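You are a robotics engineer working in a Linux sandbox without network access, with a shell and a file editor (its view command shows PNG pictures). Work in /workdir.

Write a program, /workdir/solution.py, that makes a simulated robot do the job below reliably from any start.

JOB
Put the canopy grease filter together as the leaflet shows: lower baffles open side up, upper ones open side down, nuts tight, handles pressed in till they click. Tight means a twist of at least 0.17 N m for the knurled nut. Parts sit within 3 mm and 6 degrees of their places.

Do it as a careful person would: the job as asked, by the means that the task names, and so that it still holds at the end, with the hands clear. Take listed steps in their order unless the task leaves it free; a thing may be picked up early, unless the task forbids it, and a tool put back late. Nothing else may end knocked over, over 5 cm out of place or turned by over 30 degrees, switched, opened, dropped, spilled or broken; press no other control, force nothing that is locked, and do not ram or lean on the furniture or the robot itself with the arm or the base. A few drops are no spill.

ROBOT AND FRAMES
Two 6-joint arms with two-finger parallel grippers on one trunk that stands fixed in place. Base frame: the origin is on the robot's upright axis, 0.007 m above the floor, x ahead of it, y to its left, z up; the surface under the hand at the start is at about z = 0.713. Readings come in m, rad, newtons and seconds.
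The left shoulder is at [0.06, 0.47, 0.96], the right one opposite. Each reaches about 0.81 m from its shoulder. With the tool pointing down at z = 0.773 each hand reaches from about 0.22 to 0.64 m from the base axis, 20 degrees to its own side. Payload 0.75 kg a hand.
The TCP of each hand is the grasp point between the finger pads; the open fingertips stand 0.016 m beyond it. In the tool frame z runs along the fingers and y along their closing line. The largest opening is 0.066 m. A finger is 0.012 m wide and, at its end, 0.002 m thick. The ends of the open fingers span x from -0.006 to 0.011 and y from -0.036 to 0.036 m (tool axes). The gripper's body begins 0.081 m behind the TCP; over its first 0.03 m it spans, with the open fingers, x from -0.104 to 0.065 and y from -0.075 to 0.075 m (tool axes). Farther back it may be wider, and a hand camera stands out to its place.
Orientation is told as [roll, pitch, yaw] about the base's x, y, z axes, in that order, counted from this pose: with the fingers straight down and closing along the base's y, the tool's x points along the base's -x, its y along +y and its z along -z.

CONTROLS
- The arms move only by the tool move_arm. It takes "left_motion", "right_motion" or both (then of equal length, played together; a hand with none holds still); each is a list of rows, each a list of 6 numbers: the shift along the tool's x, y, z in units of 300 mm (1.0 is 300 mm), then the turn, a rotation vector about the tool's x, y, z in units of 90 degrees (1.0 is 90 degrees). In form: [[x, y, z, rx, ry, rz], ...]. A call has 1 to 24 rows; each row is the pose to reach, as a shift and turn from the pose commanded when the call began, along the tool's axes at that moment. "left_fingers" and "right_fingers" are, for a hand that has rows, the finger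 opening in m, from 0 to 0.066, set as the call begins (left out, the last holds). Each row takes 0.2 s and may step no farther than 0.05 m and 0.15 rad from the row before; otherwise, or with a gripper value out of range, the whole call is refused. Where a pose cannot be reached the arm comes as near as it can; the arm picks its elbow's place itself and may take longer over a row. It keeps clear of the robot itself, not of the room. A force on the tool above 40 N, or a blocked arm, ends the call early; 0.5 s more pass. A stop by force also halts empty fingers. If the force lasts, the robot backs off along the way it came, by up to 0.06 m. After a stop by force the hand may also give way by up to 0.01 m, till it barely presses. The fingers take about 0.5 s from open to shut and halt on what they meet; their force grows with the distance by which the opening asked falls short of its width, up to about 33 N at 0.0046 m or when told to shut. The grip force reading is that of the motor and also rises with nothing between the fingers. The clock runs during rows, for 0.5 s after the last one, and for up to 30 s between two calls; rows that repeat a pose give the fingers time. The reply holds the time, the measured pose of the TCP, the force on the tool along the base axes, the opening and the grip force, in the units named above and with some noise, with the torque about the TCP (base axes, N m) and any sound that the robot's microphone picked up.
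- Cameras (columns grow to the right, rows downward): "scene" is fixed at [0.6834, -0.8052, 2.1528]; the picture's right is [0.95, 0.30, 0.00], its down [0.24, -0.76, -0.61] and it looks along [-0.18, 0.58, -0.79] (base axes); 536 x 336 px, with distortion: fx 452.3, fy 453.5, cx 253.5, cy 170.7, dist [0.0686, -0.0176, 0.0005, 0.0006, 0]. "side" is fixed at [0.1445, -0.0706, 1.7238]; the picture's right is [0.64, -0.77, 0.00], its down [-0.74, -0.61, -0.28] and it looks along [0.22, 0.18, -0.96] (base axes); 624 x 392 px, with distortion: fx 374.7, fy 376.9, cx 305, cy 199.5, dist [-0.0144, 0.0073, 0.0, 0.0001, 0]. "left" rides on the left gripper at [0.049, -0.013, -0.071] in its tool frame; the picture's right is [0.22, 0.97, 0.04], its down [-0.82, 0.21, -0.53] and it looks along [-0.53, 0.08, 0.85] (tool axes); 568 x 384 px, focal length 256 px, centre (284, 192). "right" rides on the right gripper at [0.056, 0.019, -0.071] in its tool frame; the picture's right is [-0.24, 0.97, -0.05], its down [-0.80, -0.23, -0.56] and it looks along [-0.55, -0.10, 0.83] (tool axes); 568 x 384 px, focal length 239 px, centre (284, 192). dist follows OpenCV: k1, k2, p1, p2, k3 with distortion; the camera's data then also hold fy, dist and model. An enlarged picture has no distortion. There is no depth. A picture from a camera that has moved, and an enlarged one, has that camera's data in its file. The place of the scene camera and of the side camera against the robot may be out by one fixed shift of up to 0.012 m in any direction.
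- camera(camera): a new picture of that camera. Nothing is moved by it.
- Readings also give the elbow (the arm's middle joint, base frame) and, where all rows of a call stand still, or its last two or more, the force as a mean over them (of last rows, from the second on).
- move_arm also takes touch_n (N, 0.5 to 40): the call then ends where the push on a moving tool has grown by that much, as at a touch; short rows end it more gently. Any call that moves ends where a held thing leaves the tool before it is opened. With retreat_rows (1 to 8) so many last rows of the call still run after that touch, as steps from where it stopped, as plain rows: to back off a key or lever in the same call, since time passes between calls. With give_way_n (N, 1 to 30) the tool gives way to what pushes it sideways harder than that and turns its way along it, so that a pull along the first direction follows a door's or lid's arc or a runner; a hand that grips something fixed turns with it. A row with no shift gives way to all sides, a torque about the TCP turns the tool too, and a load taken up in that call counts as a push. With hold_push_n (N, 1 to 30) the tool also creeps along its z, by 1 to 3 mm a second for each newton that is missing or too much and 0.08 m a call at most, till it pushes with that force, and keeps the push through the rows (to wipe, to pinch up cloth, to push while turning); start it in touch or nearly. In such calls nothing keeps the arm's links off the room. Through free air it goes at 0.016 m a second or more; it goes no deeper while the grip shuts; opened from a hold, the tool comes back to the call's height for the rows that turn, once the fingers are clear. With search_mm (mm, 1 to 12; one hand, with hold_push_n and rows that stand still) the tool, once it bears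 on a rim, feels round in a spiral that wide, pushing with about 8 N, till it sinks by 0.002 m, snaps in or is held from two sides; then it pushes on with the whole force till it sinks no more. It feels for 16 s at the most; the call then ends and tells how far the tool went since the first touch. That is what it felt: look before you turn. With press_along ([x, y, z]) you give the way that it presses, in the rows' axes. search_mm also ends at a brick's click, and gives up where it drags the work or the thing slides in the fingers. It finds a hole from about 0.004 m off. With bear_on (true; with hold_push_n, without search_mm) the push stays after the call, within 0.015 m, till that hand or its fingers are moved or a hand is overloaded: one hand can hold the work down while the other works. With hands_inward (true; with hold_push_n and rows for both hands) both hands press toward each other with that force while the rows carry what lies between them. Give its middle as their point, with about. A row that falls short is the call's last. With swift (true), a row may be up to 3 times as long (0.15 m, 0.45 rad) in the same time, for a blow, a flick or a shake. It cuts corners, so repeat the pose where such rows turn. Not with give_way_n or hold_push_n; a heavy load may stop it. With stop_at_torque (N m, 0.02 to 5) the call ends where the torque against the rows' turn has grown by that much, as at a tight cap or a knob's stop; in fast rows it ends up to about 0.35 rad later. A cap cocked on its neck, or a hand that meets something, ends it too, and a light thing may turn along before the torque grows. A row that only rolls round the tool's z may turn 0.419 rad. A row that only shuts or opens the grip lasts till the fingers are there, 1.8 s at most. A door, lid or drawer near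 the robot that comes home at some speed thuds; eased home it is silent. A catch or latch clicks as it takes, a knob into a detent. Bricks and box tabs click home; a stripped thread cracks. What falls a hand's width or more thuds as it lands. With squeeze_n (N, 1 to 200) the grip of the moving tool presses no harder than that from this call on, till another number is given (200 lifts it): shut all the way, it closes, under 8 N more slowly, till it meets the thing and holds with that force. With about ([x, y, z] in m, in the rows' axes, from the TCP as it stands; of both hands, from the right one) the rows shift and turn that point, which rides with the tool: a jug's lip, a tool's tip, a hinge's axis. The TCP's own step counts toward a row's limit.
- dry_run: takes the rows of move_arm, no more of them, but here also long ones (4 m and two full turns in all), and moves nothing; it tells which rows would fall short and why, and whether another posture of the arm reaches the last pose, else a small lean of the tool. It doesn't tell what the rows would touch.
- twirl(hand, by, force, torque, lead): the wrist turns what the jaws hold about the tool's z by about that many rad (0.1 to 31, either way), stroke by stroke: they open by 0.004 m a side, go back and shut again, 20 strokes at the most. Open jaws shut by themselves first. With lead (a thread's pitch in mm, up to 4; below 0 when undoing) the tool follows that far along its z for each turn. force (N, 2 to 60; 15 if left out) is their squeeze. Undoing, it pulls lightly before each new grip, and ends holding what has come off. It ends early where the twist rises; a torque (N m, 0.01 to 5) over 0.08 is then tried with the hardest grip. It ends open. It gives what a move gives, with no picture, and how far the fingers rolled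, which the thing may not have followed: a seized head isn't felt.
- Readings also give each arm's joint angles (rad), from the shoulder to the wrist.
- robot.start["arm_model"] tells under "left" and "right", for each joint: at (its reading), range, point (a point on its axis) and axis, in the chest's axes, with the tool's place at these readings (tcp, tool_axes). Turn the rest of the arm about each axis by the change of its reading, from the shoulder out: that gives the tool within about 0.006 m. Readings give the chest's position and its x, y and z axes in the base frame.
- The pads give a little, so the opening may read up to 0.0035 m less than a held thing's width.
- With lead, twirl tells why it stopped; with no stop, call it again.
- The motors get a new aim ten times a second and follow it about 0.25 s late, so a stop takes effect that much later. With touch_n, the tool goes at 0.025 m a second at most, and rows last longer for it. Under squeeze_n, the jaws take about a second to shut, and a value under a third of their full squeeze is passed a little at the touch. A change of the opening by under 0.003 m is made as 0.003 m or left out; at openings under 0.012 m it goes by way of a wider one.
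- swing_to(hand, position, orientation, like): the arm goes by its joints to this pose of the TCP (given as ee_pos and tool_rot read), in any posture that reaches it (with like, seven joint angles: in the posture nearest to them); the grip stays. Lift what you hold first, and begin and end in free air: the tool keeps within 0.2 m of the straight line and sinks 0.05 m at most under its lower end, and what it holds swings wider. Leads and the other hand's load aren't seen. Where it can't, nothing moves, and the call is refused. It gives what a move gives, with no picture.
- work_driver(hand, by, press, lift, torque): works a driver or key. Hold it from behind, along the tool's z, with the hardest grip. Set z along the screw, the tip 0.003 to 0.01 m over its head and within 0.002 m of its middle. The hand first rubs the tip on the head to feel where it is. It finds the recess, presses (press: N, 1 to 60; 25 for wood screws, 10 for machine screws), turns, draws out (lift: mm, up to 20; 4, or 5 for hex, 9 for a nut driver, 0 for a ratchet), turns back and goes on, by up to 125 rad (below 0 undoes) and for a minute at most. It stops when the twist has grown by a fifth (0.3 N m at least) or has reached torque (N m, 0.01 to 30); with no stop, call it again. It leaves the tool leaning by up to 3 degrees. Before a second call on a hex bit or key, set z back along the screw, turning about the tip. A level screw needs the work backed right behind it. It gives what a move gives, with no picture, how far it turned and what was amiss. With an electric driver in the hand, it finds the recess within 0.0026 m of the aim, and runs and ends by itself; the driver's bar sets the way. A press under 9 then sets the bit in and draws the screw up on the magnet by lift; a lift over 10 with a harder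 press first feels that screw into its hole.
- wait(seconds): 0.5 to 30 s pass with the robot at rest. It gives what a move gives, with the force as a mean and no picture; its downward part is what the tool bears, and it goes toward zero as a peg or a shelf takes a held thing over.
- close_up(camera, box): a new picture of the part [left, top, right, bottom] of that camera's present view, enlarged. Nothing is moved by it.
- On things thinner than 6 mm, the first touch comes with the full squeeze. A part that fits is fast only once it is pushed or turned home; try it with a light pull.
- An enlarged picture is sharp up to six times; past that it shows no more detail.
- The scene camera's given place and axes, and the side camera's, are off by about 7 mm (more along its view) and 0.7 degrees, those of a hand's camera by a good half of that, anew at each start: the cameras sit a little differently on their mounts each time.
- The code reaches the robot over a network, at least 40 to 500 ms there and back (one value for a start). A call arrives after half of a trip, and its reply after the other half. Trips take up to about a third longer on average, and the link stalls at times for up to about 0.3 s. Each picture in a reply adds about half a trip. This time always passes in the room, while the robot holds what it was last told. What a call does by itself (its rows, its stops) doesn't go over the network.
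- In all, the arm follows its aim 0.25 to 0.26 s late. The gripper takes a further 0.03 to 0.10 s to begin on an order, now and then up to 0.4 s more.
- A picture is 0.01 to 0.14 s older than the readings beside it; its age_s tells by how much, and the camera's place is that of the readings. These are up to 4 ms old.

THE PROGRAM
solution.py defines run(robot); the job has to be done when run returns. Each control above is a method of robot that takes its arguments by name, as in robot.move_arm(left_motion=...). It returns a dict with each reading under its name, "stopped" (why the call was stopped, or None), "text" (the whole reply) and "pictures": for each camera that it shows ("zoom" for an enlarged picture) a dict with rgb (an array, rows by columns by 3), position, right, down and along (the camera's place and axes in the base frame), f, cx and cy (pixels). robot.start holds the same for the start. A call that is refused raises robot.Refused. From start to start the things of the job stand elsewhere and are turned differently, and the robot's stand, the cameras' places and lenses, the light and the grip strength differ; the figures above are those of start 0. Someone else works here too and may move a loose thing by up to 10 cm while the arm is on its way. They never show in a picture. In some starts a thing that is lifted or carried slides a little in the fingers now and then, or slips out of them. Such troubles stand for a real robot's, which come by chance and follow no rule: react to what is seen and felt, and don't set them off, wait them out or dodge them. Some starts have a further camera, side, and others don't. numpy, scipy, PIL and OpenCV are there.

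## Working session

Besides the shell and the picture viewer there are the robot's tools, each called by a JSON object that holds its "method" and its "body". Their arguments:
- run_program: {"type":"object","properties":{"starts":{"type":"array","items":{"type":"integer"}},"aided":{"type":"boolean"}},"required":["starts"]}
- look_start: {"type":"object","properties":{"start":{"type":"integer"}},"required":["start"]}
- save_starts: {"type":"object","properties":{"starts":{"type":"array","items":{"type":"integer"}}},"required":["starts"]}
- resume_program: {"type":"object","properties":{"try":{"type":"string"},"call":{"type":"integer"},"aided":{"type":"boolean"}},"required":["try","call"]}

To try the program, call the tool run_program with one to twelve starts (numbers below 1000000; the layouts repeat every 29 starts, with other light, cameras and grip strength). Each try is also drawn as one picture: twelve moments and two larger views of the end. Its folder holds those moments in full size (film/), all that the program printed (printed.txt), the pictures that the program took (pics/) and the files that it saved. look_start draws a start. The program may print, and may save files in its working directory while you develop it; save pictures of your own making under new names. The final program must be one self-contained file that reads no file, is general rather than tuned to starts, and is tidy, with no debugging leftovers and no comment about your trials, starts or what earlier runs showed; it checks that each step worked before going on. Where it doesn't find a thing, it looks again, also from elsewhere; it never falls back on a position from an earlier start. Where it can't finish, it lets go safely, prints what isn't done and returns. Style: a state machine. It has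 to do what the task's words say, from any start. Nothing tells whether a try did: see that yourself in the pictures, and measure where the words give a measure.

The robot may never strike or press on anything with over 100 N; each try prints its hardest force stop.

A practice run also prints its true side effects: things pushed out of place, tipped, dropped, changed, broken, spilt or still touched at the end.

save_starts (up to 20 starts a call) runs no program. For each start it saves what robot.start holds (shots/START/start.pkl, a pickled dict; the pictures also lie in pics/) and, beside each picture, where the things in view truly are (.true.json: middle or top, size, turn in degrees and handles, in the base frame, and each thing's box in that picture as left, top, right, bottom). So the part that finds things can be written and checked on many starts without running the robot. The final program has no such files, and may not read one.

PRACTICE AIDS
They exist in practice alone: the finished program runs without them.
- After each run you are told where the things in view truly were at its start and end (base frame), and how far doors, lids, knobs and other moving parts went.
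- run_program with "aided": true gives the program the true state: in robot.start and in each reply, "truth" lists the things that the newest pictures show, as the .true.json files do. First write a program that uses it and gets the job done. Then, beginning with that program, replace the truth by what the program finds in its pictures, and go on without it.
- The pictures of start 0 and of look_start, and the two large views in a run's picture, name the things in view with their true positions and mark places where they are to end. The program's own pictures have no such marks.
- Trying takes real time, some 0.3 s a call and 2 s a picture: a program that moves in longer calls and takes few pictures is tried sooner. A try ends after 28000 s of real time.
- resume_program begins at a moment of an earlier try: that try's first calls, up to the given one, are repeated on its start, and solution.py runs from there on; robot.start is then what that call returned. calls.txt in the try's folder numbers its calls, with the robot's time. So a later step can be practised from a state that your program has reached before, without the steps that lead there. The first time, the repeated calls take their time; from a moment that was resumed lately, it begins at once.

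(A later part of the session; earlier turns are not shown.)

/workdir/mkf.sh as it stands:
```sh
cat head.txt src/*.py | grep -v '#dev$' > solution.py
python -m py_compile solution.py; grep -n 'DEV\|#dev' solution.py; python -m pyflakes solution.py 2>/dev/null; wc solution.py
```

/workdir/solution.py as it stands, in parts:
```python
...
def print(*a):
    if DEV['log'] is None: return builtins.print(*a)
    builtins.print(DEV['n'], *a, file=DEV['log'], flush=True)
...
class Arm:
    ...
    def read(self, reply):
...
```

```bash
cd /workdir && cat src/10_geom.py src/20_shape.py src/40_vision.py
```

```text
import collections
import copy
import functools
import itertools
import re

import cv2
import numpy as np
from scipy.linalg import block_diag
from scipy.ndimage import map_coordinates
from scipy.spatial.transform import Rotation

cv2.setNumThreads(1)

MM = 0.001
DEG = np.pi / 180
UP = np.array([0.0, 0.0, 1.0])
RANDOM = np.random.default_rng(0)


# ---------------------------------------------------------------------------
# Rigid motions. A pose is a 4 x 4 matrix; a step is a shift and a rotation
# vector, both along the base axes, about the pose's own origin.
# ---------------------------------------------------------------------------

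def turn(vector):
    vector = np.asarray(vector, float)
    return cv2.Rodrigues(vector)[0] if vector.ndim == 1 else Rotation.from_rotvec(vector).as_matrix()


def turn_vector(matrix):
    return Rotation.from_matrix(matrix).as_rotvec()


def rot_x(angle):
    return turn(np.multiply.outer(angle, [1, 0, 0]))


def rot_y(angle):
    return turn(np.multiply.outer(angle, [0, 1, 0]))


def rot_z(angle):
    return turn(np.multiply.outer(angle, [0, 0, 1]))


def pose(position=(0, 0, 0), rotation=np.eye(3)):
    result = np.zeros((*np.broadcast_shapes(np.shape(position)[:-1], np.shape(rotation)[:-2]), 4, 4))
    result[..., :3, :3], result[..., :3, 3], result[..., 3, 3] = rotation, position, 1
    return result


def inv(place):
    return pose(-place[:3, :3].T @ place[:3, 3], place[:3, :3].T)


def apply(place, points):
    return np.asarray(points, float) @ place[:3, :3].T + place[:3, 3]


def carried(places, points):
    """The points as each of many poses would carry them."""
    return np.asarray(points) @ places[..., :3, :3].swapaxes(-1, -2) + places[..., None, :3, 3]


def stepped(place, step):
    return pose(place[:3, 3] + step[:3], turn(step[3:]) @ place[:3, :3])


def step_between(start, end):
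    return np.r_[end[:3, 3] - start[:3, 3], turn_vector(end[:3, :3] @ start[:3, :3].T)]


def shifted(place, shift):
    return pose(place[:3, 3] + shift, place[:3, :3])


def raised(place, height):
    return shifted(place, height * UP)


def heading(place):
    return np.arctan2(place[1, 0], place[0, 0])


def righting(up):
    """The least turn that brings this direction upright."""
    axis = cross(up, UP) + [1e-9, 0, 0]
    return turn(unit(axis) * np.arctan2(norm(axis), up[..., 2])[..., None])


def levelled(rotation):
    """The nearest rotation that has one of its axes upright."""
    axis = np.abs(rotation[2]).argmax()
    return righting(rotation[:, axis] * np.sign(rotation[2, axis])) @ rotation


def wrap(angle, period=2 * np.pi):
    return (angle + period / 2) % period - period / 2


def norm(vectors):
    return np.sqrt((np.asarray(vectors) ** 2).sum(-1))


def unit(vectors):
    return vectors / np.maximum(norm(vectors), 1e-12)[..., None]


def cross(a, b):
    return np.stack([a[..., 1] * b[..., 2] - a[..., 2] * b[..., 1],
                     a[..., 2] * b[..., 0] - a[..., 0] * b[..., 2],
                     a[..., 0] * b[..., 1] - a[..., 1] * b[..., 0]], -1)


def lever(offset):
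    """Maps a step about one point to the same motion told about point + offset."""
    x, y, z = offset
    result = np.eye(6)
    result[:3, 3:] = [[0, z, -y], [-z, 0, x], [y, -x, 0]]
    return result


def spread(shift_mm, turn_deg, axes=None):
    """Covariance of a step, from its standard deviations along the given axes."""
    sigma = np.r_[np.ones(3) * shift_mm * MM, np.ones(3) * turn_deg * DEG]
    root = np.kron(np.eye(2), np.eye(3) if axes is None else axes) * sigma
    return root @ root.T


# ---------------------------------------------------------------------------
# Shapes: unions of convex prisms, with sample points along their real edges.
# ---------------------------------------------------------------------------

class Prism:
    """A convex outline (mm, counter-clockwise) drawn out along one axis; it may taper to another."""

    def __init__(self, outline, low, high, axis=2, smooth=False, taper=None):
        order = [(axis + 1) % 3, (axis + 2) % 3, axis]
        bottom, top = np.zeros((2, len(outline), 3))
        bottom[:, order] = np.c_[np.array(outline), np.full(len(outline), low)] * MM
        top[:, order] = np.c_[np.array(outline if taper is None else taper), np.full(len(outline), high)] * MM
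        cap = np.eye(3)[axis]
        sides = unit(cross(np.roll(bottom, -1, 0) - bottom, top - bottom))
        self.corners = np.r_[bottom, top]
        self.bounds = self.corners.min(0), self.corners.max(0)
        self.normals = np.r_[sides, [cap, -cap]]
        self.offsets = np.r_[(sides * bottom).sum(1), high * MM, -low * MM]
        self.square = np.abs(self.normals).max(1).min() > 0.9999
        self.edges = []
        for i, side in enumerate(sides):
            j = (i + 1) % len(sides)
            self.edges += [(bottom[i], bottom[j], side, -cap, False),
                           (top[i], top[j], side, cap, False),
                           (bottom[i], top[i], side, sides[i - 1], smooth)]

    def contains(self, points):
        return (points @ self.normals.T < self.offsets).all(-1)


def box(x, y, z):
    (x0, x1), (y0, y1) = sorted(x), sorted(y)
    return Prism([(x0, y0), (x1, y0), (x1, y1), (x0, y1)], *sorted(z))


def circle(x, y, radius, count):
    angles = (np.arange(count) + 0.5) * 2 * np.pi / count
    radius = radius * 1.5 / (0.5 + np.cos(np.pi / count))
    return np.c_[x + radius * np.cos(angles), y + radius * np.sin(angles)]


def cylinder(x, y, radius, z, count=12):
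    return Prism(circle(x, y, radius, count), *z, smooth=True)


def hole(x, y, radius, z, facing=1):
    rim = np.c_[circle(x, y, radius, 12), np.full(12, z)] * MM
    inward = unit(np.array([x, y, z]) * MM - (rim + np.roll(rim, -1, 0)) / 2)
    return [(a, b, facing * UP, unit(facing * UP + 0.01 * side), False)
            for a, b, side in zip(rim, np.roll(rim, -1, 0), inward)]


def tooth(middle, width, low, high, bevel):
    left, right = middle - width / 2, middle + width / 2
    return np.array([(left, low), (right, low), (right, high - bevel), (right - bevel, high),
                     (left + bevel, high), (left, high - bevel)])


def chamfered(x, y, cut):
    (x0, x1), (y0, y1) = x, y
    return [(x0 + cut, y0), (x1 - cut, y0), (x1, y0 + cut), (x1, y1 - cut),
            (x1 - cut, y1), (x0 + cut, y1), (x0, y1 - cut), (x0, y0 + cut)]


class Shape:
    """A rounded shape shows no edges but its silhouette; the bulk is what a hand has to keep clear of."""

    def __init__(self, solids, holes=(), spacing=1.5 * MM, rounded=False, bulk=None):
        self.solids = solids
        corners = np.concatenate([s.corners for s in solids])
        self.low, self.high = corners.min(0), corners.max(0)
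        self.corners = np.array(list(itertools.product(*zip(self.low, self.high))))
        self.boxes = np.float32([s.bounds for s in solids])
        self.bulk = np.float32([s.bounds for s in bulk] if bulk else [(self.low, self.high)])
        edges = [e for s in solids for e in s.edges]
        solid_edges = len(edges)
        edges += [e for rim in holes for e in rim]
        start, end, first, second, smooth = map(np.array, zip(*edges))
        counts = np.maximum(1, np.round(norm(end - start) / spacing)).astype(int)
        edge = np.repeat(np.arange(len(edges)), counts)
        share = np.concatenate([(np.arange(n) + 0.5) / n for n in counts])
        points = start[edge] + share[:, None] * (end - start)[edge]
        along = unit(end - start)[edge]
        real = (edge >= solid_edges) | self.creased(points, first[edge], cross(along, first[edge]))
        self.edge, self.share = edge[real], share[real]
        self.start, self.end = start, end
        self.points, self.along = points[real], along[real]
        self.first, self.second, self.smooth = first[self.edge], second[self.edge], smooth[self.edge] | rounded

    def creased(self, points, u, v):
        """False where the union of the solids is flat or closed round an edge."""
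        angles = (np.arange(16) + 0.5) * np.pi / 8
        ring = points[:, None] + 0.1 * MM * (np.cos(angles)[:, None] * u[:, None]
                                             + np.sin(angles)[:, None] * v[:, None])
        inside = np.zeros(ring.shape[:2], bool)
        for solid, (low, high) in zip(self.solids, self.boxes):
            near = ((points > low - MM) & (points < high + MM)).all(1)
            inside[near] |= solid.contains(ring[near])
        return inside.sum(1) % 8 != 0

    def hides(self, points, eye):
        """Which points are hidden from the eye; all in the shape's own axes."""
        hidden = np.zeros(len(points), bool)
        rays = unit(eye - points) + 1e-9
        points = points + 0.4 * MM * rays
        a, b = (self.low - points) / rays, (self.high - points) / rays
        near = np.flatnonzero(np.maximum(np.minimum(a, b).max(1), 0) < np.maximum(a, b).min(1))
        if not len(near):
            return hidden
        points, rays = points[near], rays[near]
        enter, leave = np.float32(0), np.float32(9)
        for k, (start, ray) in enumerate(zip(points.T.astype(np.float32), rays.T.astype(np.float32))):
            a, b = (self.boxes[:, :, k].T[:, :, None] - start) / ray
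            enter, leave = np.maximum(enter, np.minimum(a, b)), np.minimum(leave, np.maximum(a, b))
        for solid, struck in zip(self.solids, leave - enter > 0.1 * MM):
            index = np.flatnonzero(struck)
            if len(index) and not solid.square:
                rate = rays[index] @ solid.normals.T
                reach = (solid.offsets - points[index] @ solid.normals.T) / rate
                depth = np.where(rate > 0, reach, 9).min(1) - np.where(rate < 0, reach, 0).max(1)
                index = index[depth > 0.1 * MM]
            hidden[near[index]] = True
        return hidden

    def distance(self, points):
        """How far points lie from the bulk; below zero inside."""
        def from_box(points, low, high):
            x, y, z = (np.maximum(low[k] - points[..., k], points[..., k] - high[k]) for k in range(3))
            outside = np.sqrt(np.maximum(x, 0) ** 2 + np.maximum(y, 0) ** 2 + np.maximum(z, 0) ** 2)
            return outside + np.minimum(np.maximum(np.maximum(x, y), z), 0)

        result = from_box(points, self.low, self.high)
        near = result < 25 * MM
        if len(self.bulk) > 1 and near.any():
            points = points[near]
            result[near] = np.min([from_box(points, *bounds) for bounds in self.bulk], 0)
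        return result


# ---------------------------------------------------------------------------
# Vision: the edges of the shapes are fitted to the edges in the pictures.
# ---------------------------------------------------------------------------

class Body:
    def __init__(self, kind, place, shape=None):
        self.kind, self.shape, self.pose = kind, shape or SHAPES[kind], place
        self.riders, self.reliefs, self.clicked = {}, {}, False

    def move_to(self, place):
        self.pose = place
        for rider, seat in self.riders.items():
            rider.pose = place @ seat

    @property
    def middle(self):
        return apply(self.pose, (self.shape.low + self.shape.high) / 2)

    @property
    def core(self):
        """Points along the body's middle line."""
        half = (self.shape.high[0] - self.shape.low[0]) / 2 - 6 * MM
        return self.middle + np.outer(np.linspace(-half, half, int(half / (4 * MM)) + 1), self.pose[:3, 0])

    @property
    def corners(self):
        return apply(self.pose, self.shape.corners)

    @property
    def skin(self):
        """Points along the long edges of the box round the body."""
        return np.concatenate(np.linspace(self.corners[:4], self.corners[4:], len(self.core) + 1))

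    @property
    def bottom(self):
        return apply(self.pose, self.shape.start)[:, 2].min()

    @property
    def upright(self):
        return self.pose[2, 2] > 0.7

    def top_near(self, point):
        skin = self.skin
        apart = np.abs((skin - point) @ self.pose[:3, 0])
        return skin[apart < apart.min() + 10 * MM, 2].max()

    def distance(self, points):
        return self.shape.distance(apply(inv(self.pose), points))


def resting(kind, rotation, height=0.0):
    """The pose of a part that lies so turned over the origin, with its lowest point at this height."""
    body = Body(kind, pose(rotation=rotation))
    return shifted(body.pose, -np.r_[body.middle[:2], body.bottom - height])


def flipped(body):
    """The pose of a body when it is turned over where it lies."""
    centre = (body.shape.low + body.shape.high) / 2
    return body.pose @ pose(centre, rot_x(np.pi)) @ pose(-centre)


class View:
    """A picture without distortion and the pose of the camera that took it."""

    def __init__(self, picture, place=None):
        self.rgb = np.ascontiguousarray(picture["rgb"])
        self.focal = picture["f"]
        self.centre = np.array([picture["cx"], picture["cy"]]) - 0.5
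        self.size = np.array(self.rgb.shape[1::-1])
        self.pose = camera_pose(picture) if place is None else place
        self.free = np.ones(self.rgb.shape[:2], np.uint8)
        self.tone = np.log(cv2.GaussianBlur(self.rgb.astype(np.float32), (0, 0), 0.6) + 25)
        self.edges = self.distances = self.blue = self.yellow = None

    def project(self, points):
        local = (points - self.pose[:3, 3]) @ self.pose[:3, :3]
        return self.centre + self.focal * local[..., :2] / np.maximum(local[..., 2:], 0.005)

    def rays(self, pixels):
        local = (np.asarray(pixels) - self.centre) / self.focal
        return local @ self.pose[:3, :2].T + self.pose[:3, 2]

    def on_level(self, pixels, height):
        rays = self.rays(pixels)
        return self.pose[:3, 3] + rays * (height - self.pose[2, 3]) / np.minimum(rays[..., 2:], -1e-3)

    def shows(self, pixels, margin=3):
        inside = ((pixels >= margin) & (pixels <= self.size - 1 - margin)).all(-1)
        column, row = np.clip(pixels[inside], 0, self.size - 1).astype(int).T
        inside[inside] = self.free[row, column] > 0
        return inside

    def sample(self, pixels, image=None):
        pixels = pixels.astype(np.float32)
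        return cv2.remap(self.tone if image is None else image, pixels[..., 0], pixels[..., 1],
                         cv2.INTER_LINEAR, borderMode=cv2.BORDER_REPLICATE)

    def gradient(self, points, directions):
        """How far each point's picture moves along a direction, per metre that it is shifted."""
        local = (points - self.pose[:3, 3]) @ self.pose[:3, :3]
        slope = np.c_[directions, -(directions * local[:, :2]).sum(1) / local[:, 2]]
        return (slope * self.focal / local[:, 2:]) @ self.pose[:3, :3].T


def camera_pose(picture):
    u, _, v = np.linalg.svd(np.c_[picture["right"], picture["down"], picture["along"]])
    return pose(picture["position"], u @ v)


class Outline:
    """Points on the edges of a body that a view should show, and what it shows near them."""

    def __init__(self, view, body, others=(), gap=4.0, margin=3):
        self.view, self.body = view, body
        shape = body.shape
        eye = apply(inv(body.pose), view.pose[:3, 3])
        sight = eye - shape.points
        first = np.einsum("ij,ij->i", sight, shape.first) > 0
        second = np.einsum("ij,ij->i", sight, shape.second) > 0
        index = np.flatnonzero(np.where(shape.smooth, first ^ second, first | second))
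        pixels = view.project(apply(body.pose, shape.points[index]))
        shown = view.shows(pixels, margin)
        index, pixels = index[shown], pixels[shown]
        run = view.project(apply(body.pose, shape.points[index] + 1.5 * MM * shape.along[index])) - pixels
        kept = np.flatnonzero(np.diff(np.cumsum(np.minimum(norm(run), gap)) // gap, prepend=0) > 0)
        kept = kept[~shape.hides(shape.points[index[kept]], eye)]
        for other in others:
            if other is not body and len(kept):
                back = inv(other.pose)
                points = apply(back @ body.pose, shape.points[index[kept]])
                kept = kept[~other.shape.hides(points, apply(back, view.pose[:3, 3]))]
        self.index, self.pixels = index[kept], pixels[kept]
        self.local = shape.points[self.index]
        self.run = unit(run[kept])
        self.across = self.run[:, ::-1] * [1, -1]
        self.rim = (first ^ second)[self.index]

    def __len__(self):
        return len(self.index)

    def search(self, reach):
        """Finds the contrast steps within so many pixels across each point."""
        steps = np.arange(-reach - 2, reach + 3.0)
        line = self.pixels[:, None] + steps[:, None] * self.across[:, None]
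        profile = sum(self.view.sample(line + k * self.run[:, None]) for k in (-1.5, 0, 1.5)) / 3
        change = profile[:, 2:] - profile[:, :-2]
        grey = change.mean(2, keepdims=True)
        contrast = np.sqrt(grey[..., 0] ** 2 + 2 * ((change - grey) ** 2).sum(2))
        before, here, after = contrast[:, :-2], contrast[:, 1:-1], contrast[:, 2:]
        peak = (here > before) & (here >= after)
        self.found = steps[2:-2] + np.where(peak, 0.5 * (after - before) / (2 * here - before - after + 1e-9), 0)
        self.strength = peak * np.clip((here - 0.02) / (here + 0.06), 0, 1)
        return self

    def residuals(self, sigma):
        """Weights, distances to the edges found, and their slopes for a step about the base's origin."""
        points = apply(self.body.pose, self.local)
        moved = ((self.view.project(points) - self.pixels) * self.across).sum(1)
        distance = self.found - moved[:, None]
        vote = self.strength * np.exp(-0.5 * (distance / sigma) ** 2)
        total = vote.sum(1)
        slope = self.view.gradient(points, self.across)
        return total / (total + 0.25), (vote * distance).sum(1) / (total + 1e-9), np.c_[slope, cross(points, slope)]

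    def support(self, sigma=1.0):
        """For each point, how well the picture bears it out (0 to 1)."""
        if not len(self):
            return np.zeros(0)
        self.search(int(2 * sigma) + 1)
        return (np.minimum(2 * self.strength, 1) * np.exp(-0.5 * (self.found / sigma) ** 2)).max(1)


class Unknown:
    """Views or bodies that may be off by one common step about a pivot."""

    def __init__(self, members, covariance, pivot=None):
        self.members = members if isinstance(members, list) else [members]
        self.pivot = np.array(self.members[0].pose[:3, 3] if pivot is None else pivot)
        self.prior = self.covariance = covariance
        self.total = np.zeros(6)

    def move(self, step):
        motion = stepped(pose(self.pivot), step) @ pose(-self.pivot)
        for member in self.members:
            member.pose = motion @ member.pose
        self.pivot = self.pivot + step[:3]
        self.total = self.total + step

    def slopes(self, outline, slopes):
        sign = (outline.body in self.members) - (outline.view in self.members)
        return sign * slopes @ lever(-self.pivot)


def fit(views, bodies, unknowns, others=(), sigmas=(4, 2, 1, 0.7), gap=4.0):
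    """Moves the unknowns till the bodies' edges lie on those in the views."""
    others = list(dict.fromkeys([*bodies, *others]))
    size = 6 * len(unknowns)
    prior = np.zeros((size, size))
    for k, unknown in enumerate(unknowns):
        prior[6 * k:6 * k + 6, 6 * k:6 * k + 6] = np.linalg.inv(unknown.prior)
    for sigma in sigmas:
        outlines = [Outline(v, b, others, max(gap, 1.5 * sigma)) for v in views for b in bodies]
        outlines = [o.search(int(2.5 * sigma) + 1) for o in outlines if len(o)]
        for _ in range(5):
            matrix, pull = prior.copy(), -prior @ np.concatenate([u.total for u in unknowns])
            for outline in outlines:
                weight, distance, slopes = outline.residuals(sigma)
                slopes = np.concatenate([u.slopes(outline, slopes) for u in unknowns], 1)
                weighted = slopes.T * weight / (2 * sigma) ** 2
                matrix += weighted @ slopes
                pull += weighted @ distance
            for unknown, step in zip(unknowns, np.linalg.solve(matrix, pull).reshape(-1, 6)):
                unknown.move(1.3 * step)
    covariance = np.linalg.inv(matrix)
    for k, unknown in enumerate(unknowns):
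        unknown.covariance = covariance[6 * k:6 * k + 6, 6 * k:6 * k + 6]


def agreement(views, bodies, others=(), sigma=1.0):
    """Share of the bodies' edges that the views bear out, and the number of points tried."""
    others = list(dict.fromkeys([*bodies, *others]))
    support = np.concatenate([Outline(v, b, others).support(sigma) for v in views for b in bodies])
    return support.sum() / (len(support) + 3), len(support)


def edge_distances(view):
    """At half size and for eight directions: how many pixels away the nearest such edge is."""
    if view.distances is None:
        tone = cv2.resize(view.tone, None, fx=0.5, fy=0.5, interpolation=cv2.INTER_AREA)
        grey = tone.mean(2, keepdims=True)
        tone = 1000 * (grey + 2 * (tone - grey))
        dx, dy = cv2.Sobel(tone, -1, 1, 0), cv2.Sobel(tone, -1, 0, 1)
        edges = cv2.Canny(dx.astype(np.int16), dy.astype(np.int16), 250, 500, L2gradient=True) > 0
        edges &= view.free[::2, ::2][:edges.shape[0], :edges.shape[1]] > 0
        sector = np.arctan2(2 * (dx * dy).sum(2), (dx * dx - dy * dy).sum(2)) * 4 / np.pi
        view.distances = np.array([
            cv2.distanceTransform(np.uint8(~(edges & (np.abs(wrap(sector - k, 8)) < 1))), cv2.DIST_L2, 3)
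            for k in range(8)]).clip(0, 500) * 2
    return view.distances


def hunt(views, bodies, unknown, others=(), tries=1500):
    """Coarse search over all that the unknown may be off by; returns the best few steps."""
    others = list(dict.fromkeys([*bodies, *others]))
    random = np.random.default_rng(0)
    outlines = [o for o in (Outline(v, b, others, 6.0) for v in views for b in bodies) if len(o)]
    if not outlines:
        return [np.zeros(6)]
    stride = sum(map(len, outlines)) // 160 + 1
    terms = []
    for outline in outlines:
        view, points = outline.view, apply(outline.body.pose, outline.local[::stride])
        sector = np.round(np.arctan2(*outline.across[::stride].T[::-1]) * 8 / np.pi).astype(int) % 8
        slopes = [unknown.slopes(outline, np.c_[np.tile(axis, (len(points), 1)), cross(points, axis)])
                  for axis in view.pose[:3, :3].T]
        terms.append((view, sector, apply(inv(view.pose), points).T.astype(np.float32), np.float32(slopes)))

    def score(steps, blur):
        total = 0
        for view, sector, local, slopes in terms:
            x, y, z = local[:, :, None] + slopes @ steps.T.astype(np.float32)
            scale = np.float32(view.focal / 2) / np.maximum(z, np.float32(0.005))
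            distances = edge_distances(view)
            column = (x * scale + np.float32(view.centre[0] / 2 + 0.25)).astype(np.int32)
            row = (y * scale + np.float32(view.centre[1] / 2 + 0.25)).astype(np.int32)
            inside = (column >= 0) & (column < distances.shape[2] - 1) & (row >= 0) & (row < distances.shape[1] - 1)
            column, row = column * inside, row * inside
            inside &= view.free[2 * row, 2 * column] > 0
            near = 1 / (1 + (distances[sector[:, None], row, column] / np.float32(blur)) ** 2)
            total = total + np.where(inside, near, np.float32(0.4)).sum(0)
        return total

    root = np.linalg.cholesky(unknown.prior)
    motion = np.concatenate([(v.focal * (s[:2] - s[2] * (p[:2] / p[2])[..., None]) / p[2][:, None]).reshape(-1, 6)
                             for v, _, p, s in terms]) @ root
    sway, axes = np.linalg.eigh(2 * motion.T @ motion / len(motion))
    sway = np.sqrt(np.maximum(sway, 1e-9))
    draws = random.normal(size=(tries, 6)) * 1.2
    draws[0] = 0
    blur = max(sway.max() / 4, 3.0)
    while True:
        merit = score(draws @ axes.T @ root.T, blur) - 0.5 * (draws ** 2).sum(1)
        best = []
        for _ in range(12):
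            best.append(draws[merit.argmax()])
            merit[norm((draws - best[-1]) * sway) < max(blur, 4)] -= 1000
        if blur < 1.6:
            return [root @ axes @ draw for draw in best[:3]]
        draws = np.repeat(best, 40, 0) + random.normal(size=(480, 6)) * np.minimum(0.5, 0.6 * blur / sway)
        draws[::40] = best
        blur *= 0.75


def locate(views, bodies, unknown, others=(), tries=1500, keep=2):
    """Coarse search and fit in one; returns the agreement and the number of points behind it."""
    poses, pivot = [m.pose for m in unknown.members], unknown.pivot
    results = []
    for step in hunt(views, bodies, unknown, others, tries)[:keep]:
        for member, place in zip(unknown.members, poses):
            member.pose = place
        unknown.pivot, unknown.total = pivot, np.zeros(6)
        unknown.move(step)
        fit(views, bodies, [unknown], others, (2.5, 1.2), 7.0)
        share = agreement(views, bodies, others)[0]
        results.append((share, [m.pose for m in unknown.members], unknown.pivot, unknown.total))
        if share > 0.7:
            break
    _, poses, unknown.pivot, unknown.total = max(results, key=lambda result: result[0])
    for member, place in zip(unknown.members, poses):
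        member.pose = place
    fit(views, bodies, [unknown], others, (0.8,))
    return agreement(views, bodies, others)
```

```bash
cd /workdir && cat src/50_find.py; sh mkf.sh; python - <<'E'
import ast,re,collections
s=open('solution.py').read(); t=ast.parse(s)
names=collections.Counter(re.findall(r'[A-Za-z_]\w*',re.sub(r'""".*?"""|#.*?\n','\n',s,flags=re.S)))
for n in ast.walk(t):
    if isinstance(n,(ast.FunctionDef,ast.ClassDef)) and names[n.name]<2: print('unused def',n.name)
    if isinstance(n,ast.FunctionDef):
        used={x.id for x in ast.walk(n) if isinstance(x,ast.Name) and isinstance(x.ctx,ast.Load)}
        for a in n.args.args:
            if a.arg not in used and a.arg!='self': print('unused arg',n.name,a.arg)
        for x in ast.walk(n):
            if isinstance(x,ast.Name) and isinstance(x.ctx,ast.Store) and x.id not in used and x.id!='_': print('unused var',n.name,x.id)
for n in t.body:
    if isinstance(n,ast.Assign):
        for x in ast.walk(n):
            if isinstance(x,ast.Name) and isinstance(x.ctx,ast.Store) and names[x.id]<2: print('unused global',x.id)
    if isinstance(n,(ast.Import,ast.ImportFrom)):
        for a in n.names:
            if names[a.asname or a.name]<2: print('unused import',a.name)
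st={x.attr for x in ast.walk(t) if isinstance(x,ast.Attribute) and isinstance(x.ctx,ast.Store)}
ld={x.attr for x in ast.walk(t) if isinstance(x,ast.Attribute) and isinstance(x.ctx,ast.Load)}
print(st-ld)
L=[len(l) for l in s.split('\n')]; print([(k,sum(x>k for x in L)) for k in (100,110,120,130,140)])
E
which black autopep8 yapf ruff
```

```text
# ---------------------------------------------------------------------------
# Finding parts. The edges of many views are laid onto level planes, where
# those of that height add up; matches in them are then tried on the views.
# ---------------------------------------------------------------------------

CELL = 1.5 * MM
SPINE = np.array([(x, 0, 22) for x in range(-35, 36, 7)] + [(side * PIN_X, 0, z) for side in SIDES for z in range(3, 16, 3)]) * MM
HALO = np.array([(x, y, z) for x in (-18, 18) for y, z in ((0, 6), (0, 36), (-14, 22), (14, 22))]
                + [(side * 50, 0, z) for side in SIDES for z in (8, 22)]) * MM


def edge_pixels(view):
    """The view's edge pixels, the direction in which each edge runs, and its strength."""
    if view.edges is None:
        grey = view.tone.mean(2, keepdims=True)
        tone = cv2.GaussianBlur(1000 * (grey + 2 * (view.tone - grey)), (0, 0), 0.7)
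        dx, dy = cv2.Scharr(tone, -1, 1, 0, scale=0.25), cv2.Scharr(tone, -1, 0, 1, scale=0.25)
        edges = cv2.Canny(dx.astype(np.int16), dy.astype(np.int16), 150, 300, L2gradient=True)
        found = np.nonzero(edges * view.free)
        sine, cosine = (cv2.GaussianBlur(x.sum(2), (0, 0), 1.2)[found] for x in (2 * dx * dy, dx * dx - dy * dy))
        angle, size = np.arctan2(sine, cosine) / 2, np.hypot(sine, cosine) ** 0.5
        view.edges = np.c_[found[::-1]], np.c_[-np.sin(angle), np.cos(angle)], size / (size + 200)
    return view.edges


class Evidence:
    def __init__(self, views, low, high, level):
        self.low, self.planes = np.asarray(low), {}
        self.size = ((np.asarray(high) - self.low) / CELL / 4).astype(int) * 4
        grid = np.stack(np.meshgrid(*[np.arange(1.5, n, 4) for n in self.size]), -1) * CELL + self.low
        grid = np.dstack([grid, np.full(grid.shape[:2], level + 10 * MM)])
        cover, records = 0, []
        for view in views:
            cover = cover + sharpness(view.pose, view.focal, grid) * view.shows(view.project(grid), 0)
            pixels, run, strength = edge_pixels(view)
            points = view.on_level(pixels, level)
            run = (view.on_level(pixels + run / np.abs(run).max(1, keepdims=True), level) - points) @ [1, 1j, 0]
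            vote = strength * sharpness(view.pose, view.focal, points) * np.minimum(np.abs(run) / CELL, 3) * np.exp(2j * np.angle(run))
            records.append((points, (view.pose[:3, 3] - points) / (view.pose[2, 3] - level), vote))
        self.points, self.rise, self.votes = map(np.concatenate, zip(*records))
        self.cover = cv2.resize(np.float32(cover), tuple(self.size))

    def cells(self, points):
        column, row = np.moveaxis(np.clip((points[..., :2] - self.low) / CELL + 0.5, 0, self.size - 1).astype(int), -1, 0)
        return row * self.size[0] + column

    def plane(self, height):
        """Per cell, the mean edge at this height, as a complex number at twice the edge's angle."""
        key = round((height - self.points[0, 2]) / (2 * MM))
        if key not in self.planes:
            cells = self.cells(self.points + key * 2 * MM * self.rise)
            total = np.dstack([np.bincount(cells, part, self.size.prod()).reshape(self.size[::-1])
                               for part in (self.votes.real, self.votes.imag)]).astype(np.float32)
            total[[0, -1]] = total[:, [0, -1]] = 0
            self.planes[key] = cv2.GaussianBlur(total, (0, 0), 1.0) * 2.5 / (self.cover[..., None] + 0.1)
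        return self.planes[key]

    def matches(self, body, count):
        """The best merits and places for a body, which is given as it lies but at x = y = 0."""
        shape = body.shape
        points, along = apply(body.pose, shape.points), shape.along @ body.pose[:3, :3].T
        up = body.pose[2, :3]
        shown = (np.abs(along[:, 2]) < 0.5) & ((shape.first @ up > 0.1) != (shape.second @ up > 0.1))
        shown |= np.minimum(shape.first @ up, shape.second @ up) > 0.99
        shown &= ~shape.hides(shape.points, 9 * up)
        points, angles = points[shown], np.angle(along[shown] @ [1, 1j, 0])
        flat = points @ [1, 1j, 0]
        weights = np.where(np.abs(np.cos(angles)) < 0.7, 2.5 if np.ptp(points[:, 0]) > 0.15 else 1, 1)
        order = np.argsort(np.angle(flat - flat.mean()))
        chosen = order[np.searchsorted(np.cumsum(weights[order]), (np.arange(90) + 0.5) / 90 * weights.sum())]

        def merit(origins, yaws, chosen):
            total = 0
            for k in chosen:
                spot = origins + flat[k] * yaws
                cells = self.cells(np.stack([spot.real, spot.imag], -1))
                edge = self.plane(points[k, 2]).view(np.complex64).ravel()[cells]
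                total = total + np.clip((edge * (yaws * yaws * np.exp(2j * angles[k])).conj()).real, -0.1, 0.5)
            return total / len(chosen)

        origins, yaws = [], []
        for anchor in chosen[7::15]:
            plane = cv2.GaussianBlur(self.plane(points[anchor, 2]), (0, 0), 1.0).view(np.complex64)[..., 0]
            rows, columns = np.nonzero(np.abs(self.plane(points[anchor, 2]).view(np.complex64)[..., 0]) > 0.3)
            for side in SIDES:
                yaws.append(side * np.exp(1j * (np.angle(plane[rows, columns]) / 2 - angles[anchor])))
                origins.append(self.low @ [1, 1j] + (columns + 1j * rows) * CELL - flat[anchor] * yaws[-1])
        origins, yaws = np.concatenate(origins), np.concatenate(yaws)
        best = np.argsort(-merit(origins, yaws, chosen[::5]))[:3000]
        origins, yaws = origins[best], yaws[best]
        merits = merit(origins, yaws, chosen)
        places = []
        while len(places) < count and len(merits) and merits.max() > 0.15:
            k = merits.argmax()
            places.append((merits[k], pose((origins[k].real, origins[k].imag, 0), rot_z(np.angle(yaws[k]))) @ body.pose))
            apart = (origins + flat.mean() * yaws - origins[k] - flat.mean() * yaws[k]) / yaws[k]
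            merits[(np.abs(apart.real) < 0.4 * np.ptp(points[:, 0])) & (np.abs(apart.imag) < 6 * MM)] = 0
        return places


def sharpness(camera, focal, points):
    """From 0 to 1: how finely a camera shows a level surface at these points."""
    sight = camera[..., :3, 3] - points
    grain = norm(sight) ** 2 / np.maximum(sight[..., 2], MM) / focal
    return 1 / (1 + (grain / (1.5 * MM)) ** 3)


def best_views(views, body, count=5):
    points = apply(body.pose, body.shape.points[::len(body.shape.points) // 40])
    worth = np.array([(sharpness(view.pose, view.focal, points) * view.shows(view.project(points))).mean() for view in views])
    return [views[k] for k in np.argsort(-worth)[:count] if worth[k] > max(0.1, 0.3 * worth.max())]


def tinted(view, kind):
    """For handles, the view with all but blue left out."""
    if kind != "handle":
        return view
    if view.blue is None:
        view.blue = copy.copy(view)
        view.blue.tone = np.dstack([np.clip(view.tone[..., 2] - view.tone[..., 0], 0.15, 0.6)] * 3)
        view.blue.edges = view.blue.distances = None
    view.blue.pose = view.pose
    return view.blue


def coverage(views, points):
    """For each point, by how many sharp views it is shown."""
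    return sum((sharpness(view.pose, view.focal, points) * view.shows(view.project(points), 8) for view in views),
               np.zeros(len(points)))


def unexplained(view, bodies):
    """The view without the edges that these bodies account for."""
    pixels, run, strength = edge_pixels(view)
    known = np.zeros((*view.free.shape, 2), np.float32)
    for outline in (Outline(view, body, gap=3.0) for body in bodies):
        column, row = np.round(outline.pixels).astype(int).T
        known[row, column] = ((outline.run @ [[1], [1j]]) ** 2).view(float)
    known = cv2.blur(known, (5, 5))[pixels[:, 1], pixels[:, 0]] @ [25, 25j]
    new = (known.conj() * (run @ [1, 1j]) ** 2).real < 0.9
    result = copy.copy(view)
    result.edges = pixels[new], run[new], strength[new]
    return result


def blueness(views, handle, others):
    """The share of a handle's bar and posts that the views show as blue."""
    points, tints = apply(handle.pose, SPINE), []
    for view in views:
        shown = view.shows(view.project(points))
        for other in others:
            shown &= other is handle or ~other.shape.hides(apply(inv(other.pose), points), apply(inv(other.pose), view.pose[:3, 3]))
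        tints += list(view.sample(view.project(points)[None])[0, shown] @ [-1, 0, 1])
    return np.greater(tints, 0.1).sum() / (len(tints) + 1)


def blue_share(views, points):
    """For each point, the share of the views that show blue there."""
    total, cover = np.zeros((2, len(points)))
    for view in views:
        pixels = view.project(points)
        shown = view.shows(pixels)
        column, row = np.round(pixels[shown]).astype(int).T
        weight = sharpness(view.pose, view.focal, points[shown])
        total[shown] += weight * (tinted(view, "handle").tone[row, column, 0] > 0.25)
        cover[shown] += weight
    return total / (cover + 0.7)


def handles_in(volume, corner, cell, count):
    """The poses at which a handle best fills the blue cells of a volume."""
    def merit(places):
        cells = (carried(places, np.r_[SPINE, HALO]) - corner) / cell
        blue = map_coordinates(volume, np.moveaxis(cells, -1, 0), order=1)
        return blue[:, :len(SPINE)].mean(1) - 0.5 * blue[:, len(SPINE):].mean(1)

    seeds = corner + cell * np.argwhere(volume >= 0.6 * volume.max())
    places = pose(RANDOM.choice(seeds, 60000), Rotation.random(60000, RANDOM).as_matrix()) @ pose(-RANDOM.choice(SPINE, 60000))
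    for scatter in (1, 0.7, 0.5, 0.3, 0):
        merits, best = merit(places), []
        order = np.argsort(-merits)[:5000]
        places, marks = places[order], carried(places[order], SPINE[[0, 11, 16, 10]])
        while len(best) < count and len(places):
            best.append(places[0])
            other = np.minimum(norm(marks - marks[0]).max(1), norm(marks - marks[0, ::-1]).max(1)) > 12 * MM
            places, marks = places[other], marks[other]
        steps = RANDOM.normal(size=(300, 6)) * scatter * [3 * MM, 3 * MM, 3 * MM, 0.25, 0.1, 0.1]
        places = np.r_[best, (np.array(best)[:, None] @ pose(steps[:, :3] + SPINE[5], turn(steps[:, 3:])) @ pose(-SPINE[5])).reshape(-1, 4, 4)]
    return best


def likeness(views, body, others, sigma=1.3):
    """From 0 to 1: how well the views bear out both the long and the short edges of a body."""
    outlines = [Outline(view, body, others) for view in views]
    support = np.concatenate([outline.support(sigma) for outline in outlines])
    along = body.shape.along[np.concatenate([outline.index for outline in outlines])]
    if body.kind == "nut":
        axes = [unit(view.project(body.middle) - view.project(body.pose[:3, 3])) for view in views]
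        along = np.concatenate([np.c_[outline.run @ axis, outline.across @ axis] for outline, axis in zip(outlines, axes)])
    if body.kind == "handle":
        along, support = np.c_[along[:, 0], norm(along[:, 1:])], support * blueness(views, body, others)
    return np.sqrt(np.prod([support[group].sum() / (group.sum() + 2) for group in np.abs(along.T[:2]) > 0.7]))


def relief(view, baffle, others):
    """How unevenly a baffle's top is shaded when seen from the side; None if the view can't tell."""
    x, y = np.meshgrid(np.arange(-80, 81, 8) * MM, np.arange(-10, 11) * MM)
    top = apply(baffle.pose, np.dstack([x, y, np.full(x.shape, baffle.shape.high[2] * baffle.upright)]))
    pixels, eye = view.project(top), view.pose[:3, 3]
    shown = view.shows(pixels)
    for other in others:
        back = inv(other.pose)
        shown &= ~other.shape.hides(apply(back, top.reshape(-1, 3) - 2 * MM * UP), apply(back, eye)).reshape(x.shape)
    _, aside, above = apply(inv(baffle.pose), eye)
    if shown.all(0).sum() < 5 or not 0.4 < abs(aside / above) < 1.7:
        return None
    profile = view.sample(pixels[:, shown.all(0)]).mean(2)
    return np.ptp(np.median(profile - profile.mean(0), 1))


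def yellowness(views, points, known):
    """By how much the views show each of these points yellower than the table, but for the known nuts."""
    total, cover = np.zeros((2, len(points)))
    for view in views:
        if view.yellow is None:
            tint = cv2.GaussianBlur(view.tone[..., 0] - view.tone[..., 2], (0, 0), 1.5)
            tint = np.clip(tint - np.quantile(tint[::4, ::4], 0.8) - 0.05, 0, 0.35)
            view.yellow = cv2.GaussianBlur(cv2.morphologyEx(tint, cv2.MORPH_CLOSE, np.ones((15, 15))), (0, 0), 5)
        tint = view.yellow.copy()
        for nut in known:
            if apply(inv(view.pose), nut.middle)[2] > 0.03:
                cv2.fillConvexPoly(tint, cv2.convexHull(np.int32(view.project(nut.corners))), 0)
        pixels = view.project(points)
        shown = view.shows(pixels)
        column, row = pixels[shown].astype(int).T
        weight = sharpness(view.pose, view.focal, points[shown])
        total[shown] += weight * tint[row, column]
        cover[shown] += weight
    return total / (cover + 1)


def nut_bonus(views, nut):
    """What to add to a nut's likeness for its colour, and for the faint edges of its collar."""
    yellow = yellowness(best_views(views, nut), nut.middle[None], ())[0]
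    return np.interp(yellow, (0.035, 0.04, 0.15), (-1, -0.055, 0)) + 0.11 * (not nut.upright)
  2784  17587 145881 solution.py
unused def __len__
unused var fetch cost
{'rim', 'share', 'end'}
[(100, 291), (110, 154), (120, 63), (130, 18), (140, 3)]which: no black in (/usr/local/sbin:/usr/local/bin:/usr/sbin:/usr/bin:/sbin:/bin)
which: no autopep8 in (/usr/local/sbin:/usr/local/bin:/usr/sbin:/usr/bin:/sbin:/bin)
which: no yapf in (/usr/local/sbin:/usr/local/bin:/usr/sbin:/usr/bin:/sbin:/bin)
which: no ruff in (/usr/local/sbin:/usr/local/bin:/usr/sbin:/usr/bin:/sbin:/bin)
```

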